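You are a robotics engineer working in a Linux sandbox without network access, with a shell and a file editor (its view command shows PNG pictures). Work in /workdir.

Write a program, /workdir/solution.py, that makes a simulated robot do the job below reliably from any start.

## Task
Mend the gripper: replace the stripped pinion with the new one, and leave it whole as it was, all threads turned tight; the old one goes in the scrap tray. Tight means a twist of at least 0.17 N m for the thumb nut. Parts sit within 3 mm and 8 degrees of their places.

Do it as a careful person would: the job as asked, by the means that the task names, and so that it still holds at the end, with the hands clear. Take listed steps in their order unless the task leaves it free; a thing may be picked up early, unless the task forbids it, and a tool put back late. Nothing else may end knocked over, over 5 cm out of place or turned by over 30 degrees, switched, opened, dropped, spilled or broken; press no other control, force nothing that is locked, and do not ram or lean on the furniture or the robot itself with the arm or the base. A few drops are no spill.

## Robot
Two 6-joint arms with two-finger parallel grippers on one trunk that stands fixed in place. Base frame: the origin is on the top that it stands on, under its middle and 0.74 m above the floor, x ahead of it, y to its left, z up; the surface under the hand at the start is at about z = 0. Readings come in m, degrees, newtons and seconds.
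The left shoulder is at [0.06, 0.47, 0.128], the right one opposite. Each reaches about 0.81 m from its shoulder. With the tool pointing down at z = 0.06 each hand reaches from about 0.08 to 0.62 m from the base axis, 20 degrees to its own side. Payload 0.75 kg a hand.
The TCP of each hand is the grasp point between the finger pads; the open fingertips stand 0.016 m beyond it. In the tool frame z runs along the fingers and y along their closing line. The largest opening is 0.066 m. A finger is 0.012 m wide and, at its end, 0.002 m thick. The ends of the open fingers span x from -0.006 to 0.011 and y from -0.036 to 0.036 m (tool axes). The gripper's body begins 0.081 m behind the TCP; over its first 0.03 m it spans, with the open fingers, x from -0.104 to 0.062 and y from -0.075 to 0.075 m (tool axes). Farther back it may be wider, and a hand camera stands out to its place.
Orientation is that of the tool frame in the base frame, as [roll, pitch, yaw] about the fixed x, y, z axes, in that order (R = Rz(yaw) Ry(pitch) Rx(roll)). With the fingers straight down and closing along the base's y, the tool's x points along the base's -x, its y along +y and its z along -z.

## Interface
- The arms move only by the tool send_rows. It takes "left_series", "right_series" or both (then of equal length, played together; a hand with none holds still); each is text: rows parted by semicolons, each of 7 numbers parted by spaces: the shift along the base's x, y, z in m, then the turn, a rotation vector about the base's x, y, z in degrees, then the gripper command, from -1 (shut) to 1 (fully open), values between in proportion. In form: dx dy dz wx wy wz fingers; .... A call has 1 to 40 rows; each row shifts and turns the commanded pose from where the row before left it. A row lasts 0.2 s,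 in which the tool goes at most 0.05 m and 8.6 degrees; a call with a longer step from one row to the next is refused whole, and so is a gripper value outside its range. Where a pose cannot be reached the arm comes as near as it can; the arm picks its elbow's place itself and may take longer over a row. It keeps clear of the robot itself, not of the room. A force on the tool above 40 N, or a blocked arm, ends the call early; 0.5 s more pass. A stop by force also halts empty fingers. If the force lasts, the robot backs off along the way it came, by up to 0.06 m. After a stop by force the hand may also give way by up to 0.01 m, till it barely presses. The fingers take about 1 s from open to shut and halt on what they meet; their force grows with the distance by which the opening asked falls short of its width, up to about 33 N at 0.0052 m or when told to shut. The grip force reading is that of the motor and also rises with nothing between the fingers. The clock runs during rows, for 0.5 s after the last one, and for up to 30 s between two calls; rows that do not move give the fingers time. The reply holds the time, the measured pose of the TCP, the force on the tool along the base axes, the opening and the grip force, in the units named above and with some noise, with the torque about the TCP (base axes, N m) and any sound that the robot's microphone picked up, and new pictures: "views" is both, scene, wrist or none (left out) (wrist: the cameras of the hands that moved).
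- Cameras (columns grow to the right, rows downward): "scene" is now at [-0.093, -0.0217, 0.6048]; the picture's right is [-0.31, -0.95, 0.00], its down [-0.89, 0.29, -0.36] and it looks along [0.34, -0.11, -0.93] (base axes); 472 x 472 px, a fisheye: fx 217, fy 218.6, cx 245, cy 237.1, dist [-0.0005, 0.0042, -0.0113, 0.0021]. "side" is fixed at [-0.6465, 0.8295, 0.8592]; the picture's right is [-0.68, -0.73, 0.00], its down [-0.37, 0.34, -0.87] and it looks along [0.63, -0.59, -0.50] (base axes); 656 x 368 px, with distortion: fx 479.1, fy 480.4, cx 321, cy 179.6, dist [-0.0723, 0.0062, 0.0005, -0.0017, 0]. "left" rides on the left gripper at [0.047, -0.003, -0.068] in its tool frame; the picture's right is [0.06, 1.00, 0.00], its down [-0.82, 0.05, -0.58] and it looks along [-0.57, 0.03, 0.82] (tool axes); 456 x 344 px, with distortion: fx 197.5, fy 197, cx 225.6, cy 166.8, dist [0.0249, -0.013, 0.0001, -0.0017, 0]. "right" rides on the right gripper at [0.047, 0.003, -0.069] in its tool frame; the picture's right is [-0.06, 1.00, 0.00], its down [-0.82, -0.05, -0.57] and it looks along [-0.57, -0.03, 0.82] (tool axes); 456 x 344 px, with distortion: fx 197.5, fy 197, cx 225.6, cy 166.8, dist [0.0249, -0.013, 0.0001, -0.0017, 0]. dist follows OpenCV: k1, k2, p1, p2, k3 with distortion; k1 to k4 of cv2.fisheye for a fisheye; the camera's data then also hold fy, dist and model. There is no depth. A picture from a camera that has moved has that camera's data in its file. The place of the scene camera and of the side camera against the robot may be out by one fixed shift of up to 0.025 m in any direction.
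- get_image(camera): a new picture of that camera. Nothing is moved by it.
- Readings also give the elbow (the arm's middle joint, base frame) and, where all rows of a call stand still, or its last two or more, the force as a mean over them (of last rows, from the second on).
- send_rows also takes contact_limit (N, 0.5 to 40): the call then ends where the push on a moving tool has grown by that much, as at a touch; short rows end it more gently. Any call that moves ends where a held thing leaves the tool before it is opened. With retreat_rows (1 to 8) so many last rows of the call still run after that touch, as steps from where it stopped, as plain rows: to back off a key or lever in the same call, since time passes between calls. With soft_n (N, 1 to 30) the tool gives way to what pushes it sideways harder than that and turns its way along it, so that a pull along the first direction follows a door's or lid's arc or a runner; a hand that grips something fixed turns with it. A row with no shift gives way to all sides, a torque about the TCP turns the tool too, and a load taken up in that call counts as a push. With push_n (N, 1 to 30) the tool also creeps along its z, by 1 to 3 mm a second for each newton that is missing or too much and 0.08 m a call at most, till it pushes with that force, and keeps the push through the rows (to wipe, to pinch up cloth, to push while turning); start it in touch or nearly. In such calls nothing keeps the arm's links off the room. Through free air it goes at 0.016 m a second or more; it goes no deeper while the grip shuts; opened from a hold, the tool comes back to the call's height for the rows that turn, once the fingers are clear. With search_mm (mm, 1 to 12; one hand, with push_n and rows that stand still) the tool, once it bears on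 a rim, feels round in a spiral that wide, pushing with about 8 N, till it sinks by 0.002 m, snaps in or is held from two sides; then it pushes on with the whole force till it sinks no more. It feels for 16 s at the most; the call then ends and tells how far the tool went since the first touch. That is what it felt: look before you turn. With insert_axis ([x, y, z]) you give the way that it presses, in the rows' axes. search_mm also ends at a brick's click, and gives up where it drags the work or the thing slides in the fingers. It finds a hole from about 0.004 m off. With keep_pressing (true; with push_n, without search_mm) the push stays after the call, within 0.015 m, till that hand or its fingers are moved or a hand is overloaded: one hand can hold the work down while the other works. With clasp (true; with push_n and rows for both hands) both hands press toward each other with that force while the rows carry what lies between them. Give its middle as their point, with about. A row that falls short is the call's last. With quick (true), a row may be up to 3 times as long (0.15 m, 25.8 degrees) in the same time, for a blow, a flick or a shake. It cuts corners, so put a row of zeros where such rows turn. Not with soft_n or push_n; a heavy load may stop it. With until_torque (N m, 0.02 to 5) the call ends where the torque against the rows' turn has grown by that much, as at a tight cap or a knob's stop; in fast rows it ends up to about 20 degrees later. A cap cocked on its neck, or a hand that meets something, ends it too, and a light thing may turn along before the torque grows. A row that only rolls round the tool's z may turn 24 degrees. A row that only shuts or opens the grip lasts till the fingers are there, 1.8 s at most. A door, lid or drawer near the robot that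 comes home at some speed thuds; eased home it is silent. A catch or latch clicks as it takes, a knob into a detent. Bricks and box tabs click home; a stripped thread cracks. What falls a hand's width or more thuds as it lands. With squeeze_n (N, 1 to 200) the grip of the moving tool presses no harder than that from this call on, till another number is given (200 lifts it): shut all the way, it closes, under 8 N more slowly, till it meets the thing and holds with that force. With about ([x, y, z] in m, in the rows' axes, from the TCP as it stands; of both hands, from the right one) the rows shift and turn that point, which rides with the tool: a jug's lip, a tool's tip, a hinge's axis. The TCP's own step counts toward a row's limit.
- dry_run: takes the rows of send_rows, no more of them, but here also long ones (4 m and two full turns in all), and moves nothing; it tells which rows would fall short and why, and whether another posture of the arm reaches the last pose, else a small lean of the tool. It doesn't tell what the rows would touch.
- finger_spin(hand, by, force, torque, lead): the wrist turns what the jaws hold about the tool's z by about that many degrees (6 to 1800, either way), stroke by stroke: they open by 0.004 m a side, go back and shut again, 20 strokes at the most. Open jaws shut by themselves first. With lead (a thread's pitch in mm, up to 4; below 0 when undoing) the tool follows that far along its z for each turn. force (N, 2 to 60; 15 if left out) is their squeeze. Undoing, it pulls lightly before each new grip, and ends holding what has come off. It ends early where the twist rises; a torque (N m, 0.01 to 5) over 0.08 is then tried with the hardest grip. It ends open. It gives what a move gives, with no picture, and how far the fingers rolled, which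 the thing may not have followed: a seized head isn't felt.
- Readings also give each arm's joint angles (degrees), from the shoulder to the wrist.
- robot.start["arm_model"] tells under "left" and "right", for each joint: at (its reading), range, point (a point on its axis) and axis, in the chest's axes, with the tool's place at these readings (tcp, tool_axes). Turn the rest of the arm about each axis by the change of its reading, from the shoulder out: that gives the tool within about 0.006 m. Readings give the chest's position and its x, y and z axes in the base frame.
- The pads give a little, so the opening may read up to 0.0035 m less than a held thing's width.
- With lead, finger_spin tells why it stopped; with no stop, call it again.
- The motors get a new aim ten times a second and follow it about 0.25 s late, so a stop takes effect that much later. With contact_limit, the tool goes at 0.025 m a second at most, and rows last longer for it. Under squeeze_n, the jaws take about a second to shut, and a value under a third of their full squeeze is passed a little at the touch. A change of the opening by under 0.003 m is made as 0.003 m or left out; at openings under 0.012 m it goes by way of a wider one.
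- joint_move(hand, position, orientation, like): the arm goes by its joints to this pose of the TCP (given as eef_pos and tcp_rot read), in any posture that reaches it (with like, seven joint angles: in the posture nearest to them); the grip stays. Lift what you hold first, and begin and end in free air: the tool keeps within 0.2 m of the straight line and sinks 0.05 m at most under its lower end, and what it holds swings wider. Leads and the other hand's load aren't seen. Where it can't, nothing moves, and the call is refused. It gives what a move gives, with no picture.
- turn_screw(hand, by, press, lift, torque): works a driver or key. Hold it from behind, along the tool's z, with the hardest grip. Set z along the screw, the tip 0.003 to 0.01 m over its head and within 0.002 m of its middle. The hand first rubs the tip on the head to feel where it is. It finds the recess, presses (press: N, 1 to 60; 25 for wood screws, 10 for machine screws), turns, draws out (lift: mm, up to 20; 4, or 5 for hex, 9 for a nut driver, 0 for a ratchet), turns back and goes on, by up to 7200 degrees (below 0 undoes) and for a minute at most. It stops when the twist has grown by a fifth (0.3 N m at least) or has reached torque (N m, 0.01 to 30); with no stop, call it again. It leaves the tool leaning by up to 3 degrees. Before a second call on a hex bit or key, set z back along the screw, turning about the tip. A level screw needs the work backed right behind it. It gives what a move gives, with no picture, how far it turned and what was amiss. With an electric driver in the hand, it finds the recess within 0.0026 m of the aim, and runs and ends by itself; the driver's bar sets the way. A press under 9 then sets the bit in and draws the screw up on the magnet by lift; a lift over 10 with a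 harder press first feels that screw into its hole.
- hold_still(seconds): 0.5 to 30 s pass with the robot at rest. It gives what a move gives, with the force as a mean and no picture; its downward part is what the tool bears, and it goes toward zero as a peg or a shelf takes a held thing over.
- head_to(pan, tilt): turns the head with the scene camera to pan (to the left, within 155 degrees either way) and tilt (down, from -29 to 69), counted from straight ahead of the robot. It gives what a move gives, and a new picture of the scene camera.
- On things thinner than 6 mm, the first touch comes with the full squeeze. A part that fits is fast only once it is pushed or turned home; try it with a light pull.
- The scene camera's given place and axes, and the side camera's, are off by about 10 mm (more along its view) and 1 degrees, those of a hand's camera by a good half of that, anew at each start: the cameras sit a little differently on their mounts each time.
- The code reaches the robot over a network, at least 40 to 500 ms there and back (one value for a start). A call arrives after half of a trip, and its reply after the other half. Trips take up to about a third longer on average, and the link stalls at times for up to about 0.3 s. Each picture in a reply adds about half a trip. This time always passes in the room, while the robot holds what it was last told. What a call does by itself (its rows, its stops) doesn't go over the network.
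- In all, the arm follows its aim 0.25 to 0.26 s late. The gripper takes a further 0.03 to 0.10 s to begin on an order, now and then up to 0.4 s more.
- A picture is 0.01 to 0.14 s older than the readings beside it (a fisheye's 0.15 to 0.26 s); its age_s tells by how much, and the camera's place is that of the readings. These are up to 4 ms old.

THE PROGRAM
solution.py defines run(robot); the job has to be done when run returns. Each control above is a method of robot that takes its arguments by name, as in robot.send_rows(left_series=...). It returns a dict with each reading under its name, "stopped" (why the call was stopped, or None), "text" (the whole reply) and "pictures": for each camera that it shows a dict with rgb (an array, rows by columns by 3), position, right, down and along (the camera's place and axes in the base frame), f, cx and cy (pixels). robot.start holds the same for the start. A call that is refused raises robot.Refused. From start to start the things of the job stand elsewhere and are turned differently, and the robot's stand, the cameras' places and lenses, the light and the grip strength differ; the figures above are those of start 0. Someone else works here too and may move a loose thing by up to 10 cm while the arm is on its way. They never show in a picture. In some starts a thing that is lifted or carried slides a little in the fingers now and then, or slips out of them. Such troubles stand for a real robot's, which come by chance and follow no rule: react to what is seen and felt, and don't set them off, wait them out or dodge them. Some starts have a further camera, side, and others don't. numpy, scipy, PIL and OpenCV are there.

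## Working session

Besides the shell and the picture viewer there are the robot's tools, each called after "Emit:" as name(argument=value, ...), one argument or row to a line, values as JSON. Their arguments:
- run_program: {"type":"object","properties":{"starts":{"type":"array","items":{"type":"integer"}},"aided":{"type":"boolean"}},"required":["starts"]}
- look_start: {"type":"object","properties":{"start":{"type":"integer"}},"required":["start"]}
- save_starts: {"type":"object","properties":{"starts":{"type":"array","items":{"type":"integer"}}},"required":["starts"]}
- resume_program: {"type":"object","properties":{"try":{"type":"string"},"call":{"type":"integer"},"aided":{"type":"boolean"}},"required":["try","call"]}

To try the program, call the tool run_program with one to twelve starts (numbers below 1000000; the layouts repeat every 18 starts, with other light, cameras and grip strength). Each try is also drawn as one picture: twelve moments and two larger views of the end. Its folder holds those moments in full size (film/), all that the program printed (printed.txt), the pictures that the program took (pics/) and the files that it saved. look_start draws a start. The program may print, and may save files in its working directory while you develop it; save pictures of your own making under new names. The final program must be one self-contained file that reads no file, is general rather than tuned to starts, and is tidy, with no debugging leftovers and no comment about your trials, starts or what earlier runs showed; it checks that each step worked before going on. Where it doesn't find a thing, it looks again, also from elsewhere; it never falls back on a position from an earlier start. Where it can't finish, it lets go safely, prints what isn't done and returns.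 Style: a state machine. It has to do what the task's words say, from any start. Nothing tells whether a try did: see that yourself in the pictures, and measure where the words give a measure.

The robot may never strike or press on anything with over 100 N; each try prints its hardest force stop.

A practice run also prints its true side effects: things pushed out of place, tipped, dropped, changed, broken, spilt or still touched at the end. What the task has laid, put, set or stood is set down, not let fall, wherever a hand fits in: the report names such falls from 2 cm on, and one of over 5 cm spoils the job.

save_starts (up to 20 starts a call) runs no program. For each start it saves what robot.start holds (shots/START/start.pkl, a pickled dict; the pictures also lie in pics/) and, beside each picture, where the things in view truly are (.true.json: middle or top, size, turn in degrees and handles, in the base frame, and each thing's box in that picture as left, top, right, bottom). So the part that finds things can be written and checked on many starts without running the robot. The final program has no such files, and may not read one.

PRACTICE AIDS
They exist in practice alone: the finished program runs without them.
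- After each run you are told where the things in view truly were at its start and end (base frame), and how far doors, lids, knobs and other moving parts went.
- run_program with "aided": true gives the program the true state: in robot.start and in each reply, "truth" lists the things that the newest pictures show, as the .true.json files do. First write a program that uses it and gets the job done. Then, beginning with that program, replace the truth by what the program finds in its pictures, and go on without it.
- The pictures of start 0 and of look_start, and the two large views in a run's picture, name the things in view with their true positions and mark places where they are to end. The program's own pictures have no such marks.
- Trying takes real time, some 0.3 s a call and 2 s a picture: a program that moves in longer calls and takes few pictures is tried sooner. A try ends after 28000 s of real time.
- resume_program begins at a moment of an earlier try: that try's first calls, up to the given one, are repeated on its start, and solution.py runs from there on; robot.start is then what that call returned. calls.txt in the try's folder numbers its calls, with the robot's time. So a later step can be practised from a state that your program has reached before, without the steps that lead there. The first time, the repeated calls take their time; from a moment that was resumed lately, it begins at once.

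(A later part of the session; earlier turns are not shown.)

Emit:
run_program(
  starts=[20010,20011,20012,20013,20014,20015,77780,77782,77783,77785,77787,77788],
)

```text
start 20010: the program ran to its end; ended at 2300 s after 1180 calls; force stops 0; side effects: none; picture: runs/032_start20010/film.png
truly, at the start (base frame, m): new pinion middle [0.07, 0.24, 0.01], turned 91.0 degrees; bridge plate middle [0.14, 0.03, 0.11], turned -90.0 degrees; thumb nut middle [0.104, 0.03, 0.124], turned -90.0 degrees; thumb nut middle [0.176, 0.03, 0.124], turned -90.0 degrees; stripped pinion middle [0.14, 0.03, 0.084], turned -90.0 degrees; scrap tray top [0.076, -0.236, 0.004], turned -113.0 degrees; leaflet middle [0.377, -0.021, 0.133], turned -79.0 degrees; peg stand middle [0.16, 0.27, 0.012], turned -90.0 degrees; scrap tray middle [0.076, -0.236, 0.016], turned -113.0 degrees
truly, at the end (base frame, m): new pinion middle [0.14, 0.03, 0.084], turned 90.0 degrees; bridge plate middle [0.14, 0.031, 0.11], turned -90.0 degrees; thumb nut middle [0.104, 0.03, 0.124], turned -105.0 degrees; thumb nut middle [0.176, 0.03, 0.124], turned 124.0 degrees; stripped pinion middle [0.079, -0.235, 0.014], turned -51.0 degrees; scrap tray top [0.076, -0.236, 0.004], turned -113.0 degrees; peg stand middle [0.16, 0.27, 0.012], turned -90.0 degrees; scrap tray middle [0.076, -0.236, 0.016], turned -113.0 degrees; light switch rocker middle [0.586, -0.486, 0.453], turned to 7.0 degrees (shut -7.0, open 7.0); second light switch rocker middle [0.586, -0.513, 0.453], turned to 7.0 degrees (shut -7.0, open 7.0)
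truly, parts that move: light switch rocker turns from -7 (shut) to 7 (open) degrees: 7 at the start, 7 to 7 on the way, 7 at the end; second light switch rocker turns from -7 (shut) to 7 (open) degrees: 7 at the start, 7 to 7 on the way, 7 at the end
lift: the right arm was stopped: stopped in row 8 (right hand): the held thing left the tool; the commanded pose is now the measured one

start 20011: the program ran to its end; ended at 2065 s after 1136 calls; force stops 0; side effects: none; picture: runs/032_start20011/film.png
truly, at the start (base frame, m): new pinion middle [0.274, 0.192, 0.01], turned -156.0 degrees; bridge plate middle [0.19, -0.02, 0.11], turned -90.0 degrees; thumb nut middle [0.154, -0.02, 0.124], turned -90.0 degrees; thumb nut middle [0.226, -0.02, 0.124], turned -90.0 degrees; stripped pinion middle [0.19, -0.02, 0.084], turned -90.0 degrees; scrap tray top [0.104, -0.241, 0.004], turned -93.0 degrees; leaflet middle [0.497, -0.055, 0.133], turned -81.0 degrees; peg stand middle [0.21, 0.22, 0.012], turned -90.0 degrees; scrap tray middle [0.104, -0.241, 0.016], turned -93.0 degrees
truly, at the end (base frame, m): new pinion middle [0.19, -0.02, 0.084], turned -116.0 degrees; bridge plate middle [0.19, -0.02, 0.11], turned -89.0 degrees; thumb nut middle [0.154, -0.02, 0.124], turned 148.0 degrees; thumb nut middle [0.226, -0.02, 0.124], turned 129.0 degrees; stripped pinion middle [0.097, -0.238, 0.014], turned -130.0 degrees; scrap tray top [0.104, -0.241, 0.004], turned -93.0 degrees; peg stand middle [0.21, 0.22, 0.012], turned -90.0 degrees; scrap tray middle [0.104, -0.241, 0.016], turned -93.0 degrees; light switch rocker middle [0.636, -0.536, 0.453], turned to 7.0 degrees (shut -7.0, open 7.0); second light switch rocker middle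 [0.636, -0.563, 0.453], turned to 7.0 degrees (shut -7.0, open 7.0)
truly, parts that move: light switch rocker turns from -7 (shut) to 7 (open) degrees: 7 at the start, 7 to 7 on the way, 7 at the end; second light switch rocker turns from -7 (shut) to 7 (open) degrees: 7 at the start, 7 to 7 on the way, 7 at the end

start 20012: the program ran to its end; ended at 2219 s after 1106 calls; force stops 0; side effects: none; picture: runs/032_start20012/film.png
truly, at the start (base frame, m): new pinion middle [0.172, 0.264, 0.01], turned 22.0 degrees; bridge plate middle [0.14, -0.07, 0.11], turned -90.0 degrees; thumb nut middle [0.104, -0.07, 0.124], turned -90.0 degrees; thumb nut middle [0.176, -0.07, 0.124], turned -90.0 degrees; stripped pinion middle [0.14, -0.07, 0.084], turned -90.0 degrees; scrap tray top [0.048, -0.27, 0.004], turned -86.0 degrees; leaflet middle [0.339, 0.021, 0.133], turned -98.0 degrees; scrap tray middle [0.048, -0.27, 0.016], turned -86.0 degrees
truly, at the end (base frame, m): new pinion middle [0.14, -0.07, 0.084], turned -12.0 degrees; brass bush middle [0.14, -0.07, 0.1], turned -13.0 degrees; bridge plate middle [0.14, -0.07, 0.11], turned -89.0 degrees; thumb nut middle [0.104, -0.07, 0.124], turned 54.0 degrees; thumb nut middle [0.176, -0.07, 0.124], turned -123.0 degrees; stripped pinion middle [0.053, -0.267, 0.014], turned 1.0 degrees; scrap tray top [0.048, -0.27, 0.004], turned -86.0 degrees; scrap tray middle [0.048, -0.27, 0.016], turned -86.0 degrees; peg stand middle [0.16, 0.17, 0.012], turned -90.0 degrees; light switch rocker middle [0.586, -0.586, 0.453], turned to 7.0 degrees (shut -7.0, open 7.0); second light switch rocker middle [0.586, -0.613, 0.453], turned to 7.0 degrees (shut -7.0, open 7.0)
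truly, parts that move: light switch rocker turns from -7 (shut) to 7 (open) degrees: 7 at the start, 7 to 7 on the way, 7 at the end; second light switch rocker turns from -7 (shut) to 7 (open) degrees: 7 at the start, 7 to 7 on the way, 7 at the end

start 20013: the program ran to its end; ended at 2200 s after 1168 calls; force stops 0; side effects: none; picture: runs/032_start20013/film.png
truly, at the start (base frame, m): new pinion middle [0.229, 0.228, 0.01], turned -108.0 degrees; bridge plate middle [0.14, -0.07, 0.11], turned -90.0 degrees; thumb nut middle [0.104, -0.07, 0.124], turned -90.0 degrees; thumb nut middle [0.176, -0.07, 0.124], turned -90.0 degrees; stripped pinion middle [0.14, -0.07, 0.084], turned -90.0 degrees; scrap tray top [0.04, -0.23, 0.004], turned -114.0 degrees; leaflet middle [0.417, -0.05, 0.133], turned -81.0 degrees; scrap tray middle [0.04, -0.23, 0.016], turned -114.0 degrees; light switch rocker middle [0.586, -0.586, 0.453], turned to 7.0 degrees (shut -7.0, open 7.0)
truly, at the end (base frame, m): new pinion middle [0.14, -0.07, 0.084], turned -65.0 degrees; bridge plate middle [0.14, -0.07, 0.11], turned -90.0 degrees; thumb nut middle [0.104, -0.07, 0.124], turned -87.0 degrees; thumb nut middle [0.176, -0.07, 0.124], turned 174.0 degrees; stripped pinion middle [0.041, -0.23, 0.014], turned -129.0 degrees; scrap tray top [0.04, -0.229, 0.004], turned -114.0 degrees; peg stand middle [0.16, 0.17, 0.012], turned -90.0 degrees; light switch rocker middle [0.586, -0.586, 0.453], turned to 7.0 degrees (shut -7.0, open 7.0); scrap tray middle [0.04, -0.229, 0.016], turned -114.0 degrees; second light switch rocker middle [0.586, -0.613, 0.453], turned to 7.0 degrees (shut -7.0, open 7.0)
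truly, parts that move: light switch rocker turns from -7 (shut) to 7 (open) degrees: 7 at the start, 7 to 7 on the way, 7 at the end; second light switch rocker turns from -7 (shut) to 7 (open) degrees: 7 at the start, 7 to 7 on the way, 7 at the end

start 20014: the program ran to its end; ended at 1971 s after 1116 calls; force stops 0; side effects: none; picture: runs/032_start20014/film.png
truly, at the start (base frame, m): new pinion middle [0.314, 0.184, 0.01], turned -168.0 degrees; bridge plate middle [0.19, -0.02, 0.11], turned -90.0 degrees; thumb nut middle [0.154, -0.02, 0.124], turned -90.0 degrees; thumb nut middle [0.226, -0.02, 0.124], turned -90.0 degrees; stripped pinion middle [0.19, -0.02, 0.084], turned -90.0 degrees; scrap tray top [0.175, -0.232, 0.004], turned -98.0 degrees; leaflet middle [0.409, -0.104, 0.133], turned -85.0 degrees; peg stand middle [0.21, 0.22, 0.012], turned -90.0 degrees; scrap tray middle [0.175, -0.232, 0.016], turned -98.0 degrees
truly, at the end (base frame, m): new pinion middle [0.19, -0.02, 0.084], turned 116.0 degrees; bridge plate middle [0.189, -0.021, 0.11], turned -90.0 degrees; thumb nut middle [0.154, -0.02, 0.124], turned 133.0 degrees; thumb nut middle [0.226, -0.02, 0.124], turned -67.0 degrees; stripped pinion middle [0.174, -0.233, 0.014], turned -133.0 degrees; scrap tray top [0.176, -0.232, 0.004], turned -98.0 degrees; scrap tray middle [0.176, -0.232, 0.016], turned -98.0 degrees; peg stand middle [0.21, 0.22, 0.012], turned -90.0 degrees; leaflet middle [0.409, -0.104, 0.133], turned -85.0 degrees; light switch rocker middle [0.636, -0.536, 0.453], turned to 7.0 degrees (shut -7.0, open 7.0); second light switch rocker middle [0.636, -0.563, 0.453], turned to 7.0 degrees (shut -7.0, open 7.0)
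truly, parts that move: light switch rocker turns from -7 (shut) to 7 (open) degrees: 7 at the start, 7 to 7 on the way, 7 at the end; second light switch rocker turns from -7 (shut) to 7 (open) degrees: 7 at the start, 7 to 7 on the way, 7 at the end

start 20015: the program ran to its end; ended at 2061 s after 1143 calls; force stops 0; side effects: none; picture: runs/032_start20015/film.png
truly, at the start (base frame, m): new pinion middle [0.284, 0.333, 0.01], turned -128.0 degrees; bridge plate middle [0.19, 0.03, 0.11], turned -90.0 degrees; thumb nut middle [0.154, 0.03, 0.124], turned -90.0 degrees; thumb nut middle [0.226, 0.03, 0.124], turned -90.0 degrees; stripped pinion middle [0.19, 0.03, 0.084], turned -90.0 degrees; scrap tray top [0.182, -0.272, 0.004], turned -103.0 degrees; peg stand middle [0.21, 0.27, 0.012], turned -90.0 degrees; leaflet middle [0.488, 0.039, 0.133], turned -91.0 degrees; scrap tray middle [0.182, -0.272, 0.016], turned -103.0 degrees
truly, at the end (base frame, m): new pinion middle [0.19, 0.03, 0.084], turned -166.0 degrees; brass bush middle [0.19, 0.03, 0.1], turned -116.0 degrees; bridge plate middle [0.191, 0.03, 0.11], turned -90.0 degrees; thumb nut middle [0.154, 0.03, 0.124], turned 142.0 degrees; thumb nut middle [0.226, 0.03, 0.124], turned 136.0 degrees; stripped pinion middle [0.181, -0.267, 0.014], turned -47.0 degrees; scrap tray top [0.182, -0.272, 0.004], turned -103.0 degrees; peg stand middle [0.21, 0.27, 0.012], turned -90.0 degrees; scrap tray middle [0.182, -0.272, 0.016], turned -103.0 degrees; light switch rocker middle [0.636, -0.486, 0.453], turned to 7.0 degrees (shut -7.0, open 7.0); second light switch rocker middle [0.636, -0.513, 0.453], turned to 7.0 degrees (shut -7.0, open 7.0)
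truly, parts that move: light switch rocker turns from -7 (shut) to 7 (open) degrees: 7 at the start, 7 to 7 on the way, 7 at the end; second light switch rocker turns from -7 (shut) to 7 (open) degrees: 7 at the start, 7 to 7 on the way, 7 at the end

start 77780: the program ran to its end; ended at 2200 s after 1211 calls; force stops 0; side effects: none; picture: runs/032_start77780/film.png
truly, at the start (base frame, m): new pinion middle [0.291, 0.056, 0.017], turned 42.0 degrees; bridge plate middle [0.19, -0.02, 0.11], turned -90.0 degrees; thumb nut middle [0.154, -0.02, 0.124], turned -90.0 degrees; thumb nut middle [0.226, -0.02, 0.124], turned -90.0 degrees; scrap tray top [0.103, -0.177, 0.004], turned -121.0 degrees; leaflet middle [0.49, 0.021, 0.133], turned -98.0 degrees; peg stand middle [0.274, 0.108, 0.012], turned -106.0 degrees; scrap tray middle [0.103, -0.177, 0.016], turned -121.0 degrees
truly, at the end (base frame, m): new pinion middle [0.19, -0.02, 0.084], turned -64.0 degrees; bridge plate middle [0.191, -0.02, 0.11], turned -90.0 degrees; thumb nut middle [0.154, -0.02, 0.124], turned -51.0 degrees; thumb nut middle [0.226, -0.02, 0.124], turned 133.0 degrees; stripped pinion middle [0.103, -0.174, 0.014], turned -131.0 degrees; scrap tray top [0.103, -0.176, 0.004], turned -121.0 degrees; scrap tray middle [0.103, -0.176, 0.016], turned -121.0 degrees; peg stand middle [0.274, 0.108, 0.012], turned -106.0 degrees; light switch rocker middle [0.636, -0.536, 0.453], turned to 7.0 degrees (shut -7.0, open 7.0); second light switch rocker middle [0.636, -0.563, 0.453], turned to 7.0 degrees (shut -7.0, open 7.0)
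truly, parts that move: light switch rocker turns from -7 (shut) to 7 (open) degrees: 7 at the start, 7 to 7 on the way, 7 at the end; second light switch rocker turns from -7 (shut) to 7 (open) degrees: 7 at the start, 7 to 7 on the way, 7 at the end
pick_up: the near thumb nut isn't where it was

start 77782: the program ran to its end; ended at 2208 s after 1170 calls; force stops 0; side effects: none; picture: runs/032_start77782/film.png
truly, at the start (base frame, m): new pinion middle [0.238, 0.217, 0.01], turned 164.0 degrees; bridge plate middle [0.14, 0.03, 0.11], turned -90.0 degrees; thumb nut middle [0.104, 0.03, 0.124], turned -90.0 degrees; thumb nut middle [0.176, 0.03, 0.124], turned -90.0 degrees; stripped pinion middle [0.14, 0.03, 0.084], turned -90.0 degrees; scrap tray top [0.152, -0.21, 0.004], turned -116.0 degrees; leaflet middle [0.392, 0.046, 0.133], turned -87.0 degrees; scrap tray middle [0.152, -0.21, 0.016], turned -116.0 degrees; peg stand middle [0.16, 0.27, 0.012], turned -90.0 degrees
truly, at the end (base frame, m): new pinion middle [0.14, 0.03, 0.084], turned -90.0 degrees; brass bush middle [0.14, 0.03, 0.1], turned -65.0 degrees; bridge plate middle [0.14, 0.03, 0.11], turned -90.0 degrees; thumb nut middle [0.104, 0.03, 0.124], turned -3.0 degrees; thumb nut middle [0.176, 0.03, 0.124], turned 172.0 degrees; stripped pinion middle [0.152, -0.208, 0.014], turned -49.0 degrees; scrap tray top [0.152, -0.21, 0.004], turned -116.0 degrees; peg stand middle [0.16, 0.27, 0.012], turned -90.0 degrees; scrap tray middle [0.152, -0.21, 0.016], turned -116.0 degrees; light switch rocker middle [0.586, -0.486, 0.453], turned to 7.0 degrees (shut -7.0, open 7.0); second light switch rocker middle [0.586, -0.513, 0.453], turned to 7.0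 degrees (shut -7.0, open 7.0); leaflet middle [0.392, 0.046, 0.133], turned -87.0 degrees
truly, parts that move: light switch rocker turns from -7 (shut) to 7 (open) degrees: 7 at the start, 7 to 7 on the way, 7 at the end; second light switch rocker turns from -7 (shut) to 7 (open) degrees: 7 at the start, 7 to 7 on the way, 7 at the end
pick_up: the bush isn't where it was

start 77783: the program ran to its end; ended at 2464 s after 1242 calls; force stops 0; side effects: none; picture: runs/032_start77783/film.png
truly, at the start (base frame, m): new pinion middle [0.232, 0.005, 0.01], turned -78.0 degrees; bridge plate middle [0.14, 0.03, 0.11], turned -90.0 degrees; thumb nut middle [0.104, 0.03, 0.124], turned -90.0 degrees; thumb nut middle [0.176, 0.03, 0.124], turned -90.0 degrees; scrap tray top [0.151, -0.142, 0.004], turned -80.0 degrees; leaflet middle [0.382, -0.055, 0.133], turned -87.0 degrees; scrap tray middle [0.151, -0.142, 0.016], turned -80.0 degrees; peg stand middle [0.16, 0.27, 0.012], turned -90.0 degrees
truly, at the end (base frame, m): new pinion middle [0.14, 0.03, 0.084], turned 141.0 degrees; bridge plate middle [0.139, 0.03, 0.11], turned -90.0 degrees; thumb nut middle [0.104, 0.03, 0.124], turned 11.0 degrees; thumb nut middle [0.176, 0.03, 0.124], turned 122.0 degrees; stripped pinion middle [0.154, -0.138, 0.014], turned -171.0 degrees; scrap tray top [0.151, -0.142, 0.004], turned -80.0 degrees; peg stand middle [0.16, 0.27, 0.012], turned -90.0 degrees; light switch rocker middle [0.586, -0.486, 0.453], turned to 7.0 degrees (shut -7.0, open 7.0); second light switch rocker middle [0.586, -0.513, 0.453], turned to 7.0 degrees (shut -7.0, open 7.0); scrap tray middle [0.151, -0.142, 0.016], turned -80.0 degrees; leaflet middle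 [0.382, -0.055, 0.133], turned -87.0 degrees
truly, parts that move: light switch rocker turns from -7 (shut) to 7 (open) degrees: 7 at the start, 7 to 7 on the way, 7 at the end; second light switch rocker turns from -7 (shut) to 7 (open) degrees: 7 at the start, 7 to 7 on the way, 7 at the end

start 77785: the program ran to its end; ended at 2495 s after 1183 calls; force stops 0; side effects: none; picture: runs/032_start77785/film.png
truly, at the start (base frame, m): new pinion middle [0.091, 0.22, 0.01], turned -127.0 degrees; bridge plate middle [0.14, 0.03, 0.11], turned -90.0 degrees; thumb nut middle [0.104, 0.03, 0.124], turned -90.0 degrees; thumb nut middle [0.176, 0.03, 0.124], turned -90.0 degrees; scrap tray top [0.119, -0.185, 0.004], turned -117.0 degrees; leaflet middle [0.419, -0.015, 0.133], turned -77.0 degrees; peg stand middle [0.16, 0.27, 0.012], turned -90.0 degrees; scrap tray middle [0.119, -0.185, 0.016], turned -117.0 degrees
truly, at the end (base frame, m): new pinion middle [0.14, 0.03, 0.084], turned -90.0 degrees; bridge plate middle [0.141, 0.031, 0.11], turned -90.0 degrees; thumb nut middle [0.104, 0.03, 0.124], turned -98.0 degrees; thumb nut middle [0.176, 0.03, 0.124], turned 139.0 degrees; stripped pinion middle [0.119, -0.185, 0.014], turned -130.0 degrees; scrap tray top [0.119, -0.184, 0.004], turned -117.0 degrees; peg stand middle [0.16, 0.27, 0.012], turned -90.0 degrees; light switch rocker middle [0.586, -0.486, 0.453], turned to 7.0 degrees (shut -7.0, open 7.0); second light switch rocker middle [0.586, -0.513, 0.453], turned to 7.0 degrees (shut -7.0, open 7.0); scrap tray middle [0.119, -0.184, 0.016], turned -117.0 degrees
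truly, parts that move: light switch rocker turns from -7 (shut) to 7 (open) degrees: 7 at the start, 7 to 7 on the way, 7 at the end; second light switch rocker turns from -7 (shut) to 7 (open) degrees: 7 at the start, 7 to 7 on the way, 7 at the end
park: the right arm was stopped: stopped in row 7 (right hand): the held thing left the tool; the commanded pose is now the measured one

start 77787: the program ran to its end; ended at 2222 s after 1235 calls; force stops 0; side effects: none; picture: runs/032_start77787/film.png
truly, at the start (base frame, m): new pinion middle [0.231, 0.185, 0.016], turned -162.0 degrees; bridge plate middle [0.14, 0.03, 0.11], turned -90.0 degrees; thumb nut middle [0.104, 0.03, 0.124], turned -90.0 degrees; thumb nut middle [0.176, 0.03, 0.124], turned -90.0 degrees; scrap tray top [0.22, -0.175, 0.004], turned -94.0 degrees; leaflet middle [0.404, 0.12, 0.133], turned -92.0 degrees; scrap tray middle [0.22, -0.175, 0.016], turned -94.0 degrees; peg stand middle [0.229, 0.238, 0.012], turned -114.0 degrees
truly, at the end (base frame, m): new pinion middle [0.14, 0.03, 0.084], turned 90.0 degrees; bridge plate middle [0.14, 0.031, 0.11], turned -90.0 degrees; thumb nut middle [0.104, 0.03, 0.124], turned -71.0 degrees; thumb nut middle [0.176, 0.03, 0.124], turned 91.0 degrees; stripped pinion middle [0.219, -0.175, 0.014], turned -51.0 degrees; scrap tray top [0.22, -0.174, 0.004], turned -94.0 degrees; peg stand middle [0.229, 0.238, 0.012], turned -114.0 degrees; scrap tray middle [0.22, -0.174, 0.016], turned -94.0 degrees; light switch rocker middle [0.586, -0.486, 0.453], turned to 7.0 degrees (shut -7.0, open 7.0); second light switch rocker middle [0.586, -0.513, 0.453], turned to 7.0 degrees (shut -7.0, open 7.0); leaflet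 middle [0.404, 0.12, 0.133], turned -92.0 degrees
truly, parts that move: light switch rocker turns from -7 (shut) to 7 (open) degrees: 7 at the start, 7 to 7 on the way, 7 at the end; second light switch rocker turns from -7 (shut) to 7 (open) degrees: 7 at the start, 7 to 7 on the way, 7 at the end
pick_up: the new pinion isn't where it was

start 77788: the program ran to its end; ended at 2564 s after 1132 calls; force stops 0; side effects: none; picture: runs/032_start77788/film.png
truly, at the start (base frame, m): new pinion middle [0.139, 0.24, 0.01], turned -126.0 degrees; brass bush middle [0.14, -0.07, 0.1], turned -90.0 degrees; bridge plate middle [0.14, -0.07, 0.11], turned -90.0 degrees; thumb nut middle [0.104, -0.07, 0.124], turned -90.0 degrees; thumb nut middle [0.176, -0.07, 0.124], turned -90.0 degrees; stripped pinion middle [0.14, -0.07, 0.084], turned -90.0 degrees; scrap tray top [0.185, -0.271, 0.004], turned -78.0 degrees; scrap tray middle [0.185, -0.271, 0.016], turned -78.0 degrees; leaflet middle [0.345, 0.036, 0.133], turned -91.0 degrees; light switch rocker middle [0.586, -0.586, 0.453], turned to 7.0 degrees (shut -7.0, open 7.0); second light switch rocker middle [0.586, -0.613, 0.453], turned to 7.0 degrees (shut -7.0, open 7.0)
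truly, at the end (base frame, m): new pinion middle [0.14, -0.07, 0.084], turned -167.0 degrees; brass bush middle [0.14, -0.07, 0.1], turned -107.0 degrees; bridge plate middle [0.141, -0.069, 0.11], turned -90.0 degrees; thumb nut middle [0.104, -0.07, 0.124], turned -41.0 degrees; thumb nut middle [0.176, -0.07, 0.124], turned 144.0 degrees; stripped pinion middle [0.185, -0.27, 0.014], turned -50.0 degrees; scrap tray top [0.185, -0.27, 0.004], turned -78.0 degrees; scrap tray middle [0.185, -0.27, 0.016], turned -78.0 degrees; peg stand middle [0.16, 0.17, 0.012], turned -90.0 degrees; light switch rocker middle [0.586, -0.586, 0.453], turned to 7.0 degrees (shut -7.0, open 7.0); second light switch rocker middle [0.586, -0.613, 0.453], turned to 7.0 degrees (shut -7.0, open 7.0)
truly, parts that move: light switch rocker turns from -7 (shut) to 7 (open) degrees: 7 at the start, 7 to 7 on the way, 7 at the end; second light switch rocker turns from -7 (shut) to 7 (open) degrees: 7 at the start, 7 to 7 on the way, 7 at the end
```

```bash
cd /workdir; for s in 20010 77785; do ls runs/032_start$s/pics/*.png | wc -l; ls runs/032_start$s/pics/ | tail -4; done; python3 - <<'EOF'
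import glob,cv2,numpy as np
rows=[]
for s in (20010,77785):
    fs=[f for f in sorted(glob.glob(f'/workdir/runs/032_start{s}/pics/*.png')) if 'scene' not in f]
    n=len(fs); print(n)
    pick=fs[-78:-38:3][:12]
    ims=[cv2.resize(cv2.rotate(cv2.imread(f),cv2.ROTATE_180),(304,229)) for f in pick]
    for im,f in zip(ims,pick): cv2.putText(im,f'{s} '+f.split('/')[-1][:9],(3,14),0,0.45,(0,255,255),1)
    while len(ims)<12: ims.append(ims[0]*0)
    rows+=[np.hstack(ims[:6]),np.hstack(ims[6:])]
cv2.imwrite('/tmp/chk.png',np.vstack(rows))
EOF
```

```text
164
978_right.json
978_right.png
986_right.json
986_right.png
166
982_right.json
982_right.png
991_right.json
991_right.png
157
158
```

View /workdir/runs/032_start77785/film.png

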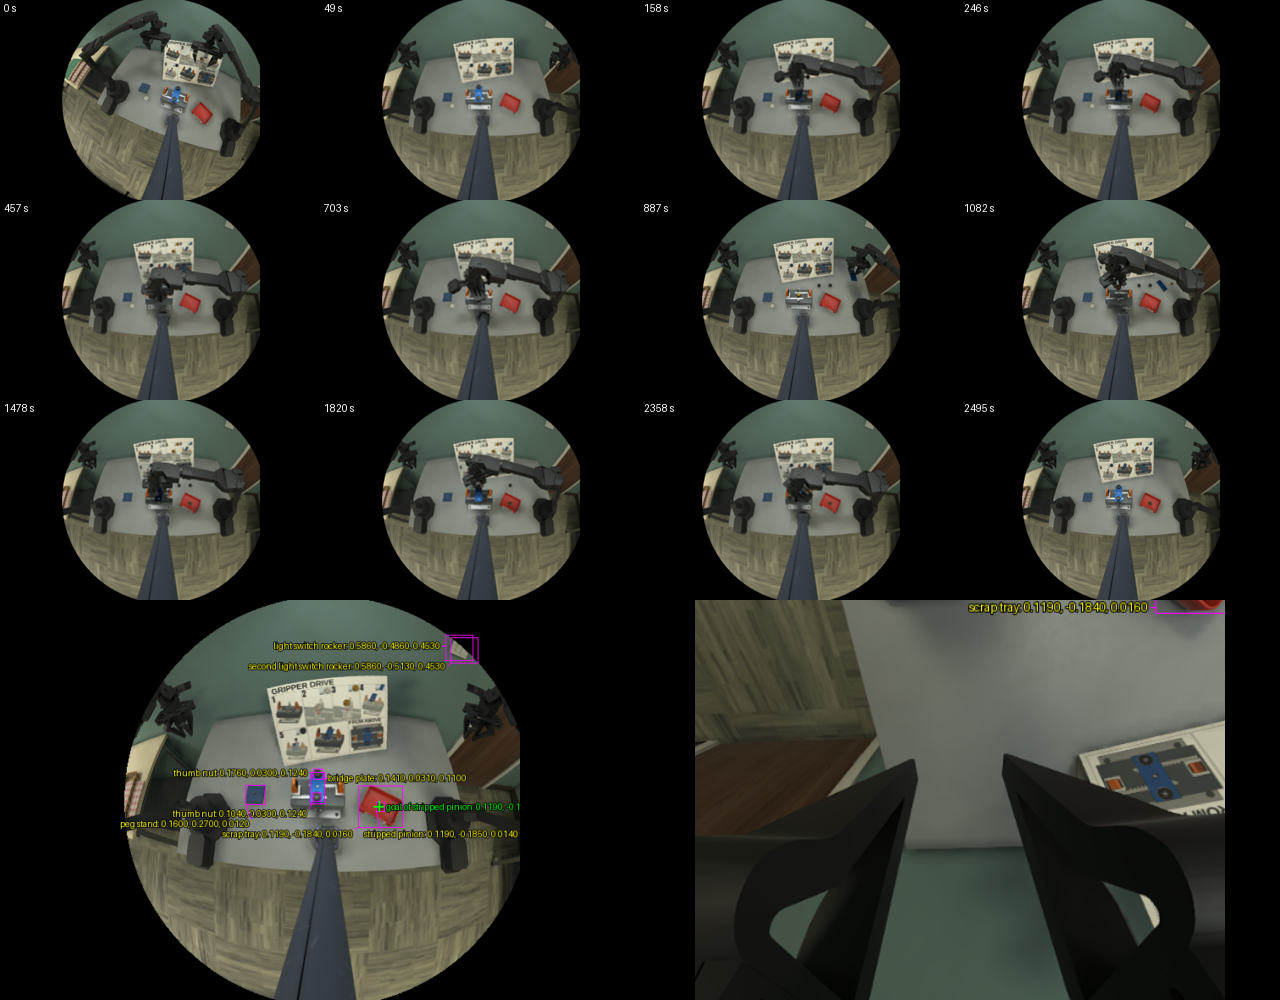

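```bash
cd /workdir; python3 - <<'EOF'
import glob,cv2,numpy as np,os
rows=[]
for s in (20010,77785):
    fs=sorted([f for f in glob.glob(f'/workdir/runs/032_start{s}/pics/*.png') if 'scene' not in f],key=lambda f:int(os.path.basename(f).split('_')[0]))
    pick=fs[-68:-44:2]
    ims=[cv2.resize(cv2.rotate(cv2.imread(f),cv2.ROTATE_180),(304,229)) for f in pick]
    for im,f in zip(ims,pick): cv2.putText(im,f'{s} '+os.path.basename(f)[:9],(3,14),0,0.45,(0,255,255),1)
    rows+=[np.hstack(ims[:6]),np.hstack(ims[6:])]
cv2.imwrite('/tmp/chk.png',np.vstack(rows))
EOF
cat runs/032_start20010/printed.txt runs/032_start77785/printed.txt; grep -l "Not done" runs/03[02]_*/printed.txt; cat runs/03[02]_*/printed.txt | sort | uniq -c; cmp solution.py dev/sol030.py && echo same
```

```text
lift: the right arm was stopped: stopped in row 8 (right hand): the held thing left the tool; the commanded pose is now the measured one
park: the right arm was stopped: stopped in row 7 (right hand): the held thing left the tool; the commanded pose is now the measured one
      1 lift: the right arm was stopped: stopped in row 8 (right hand): the held thing left the tool; the commanded pose is now the measured one
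      1 park: the right arm was stopped: stopped in row 7 (right hand): the held thing left the tool; the commanded pose is now the measured one
      1 pick_up: the bush isn't where it was
      1 pick_up: the far thumb nut isn't where it was
      1 pick_up: the near thumb nut isn't where it was
      1 pick_up: the new pinion isn't where it was
same
```

View /tmp/chk.png

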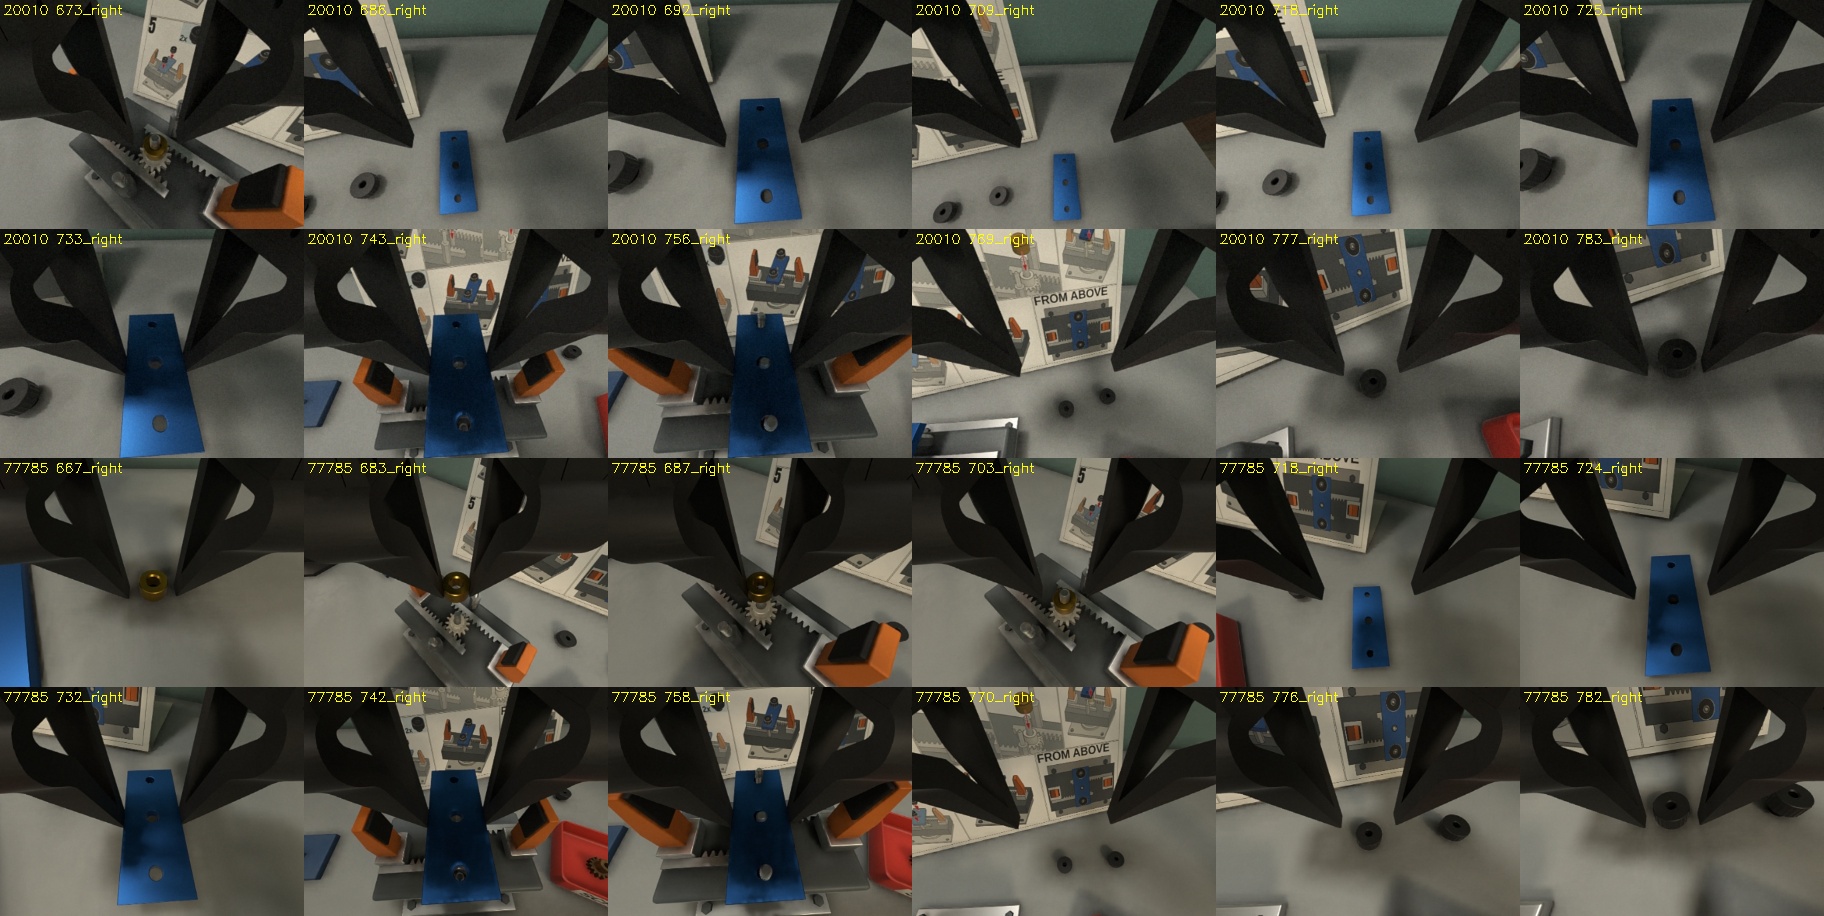

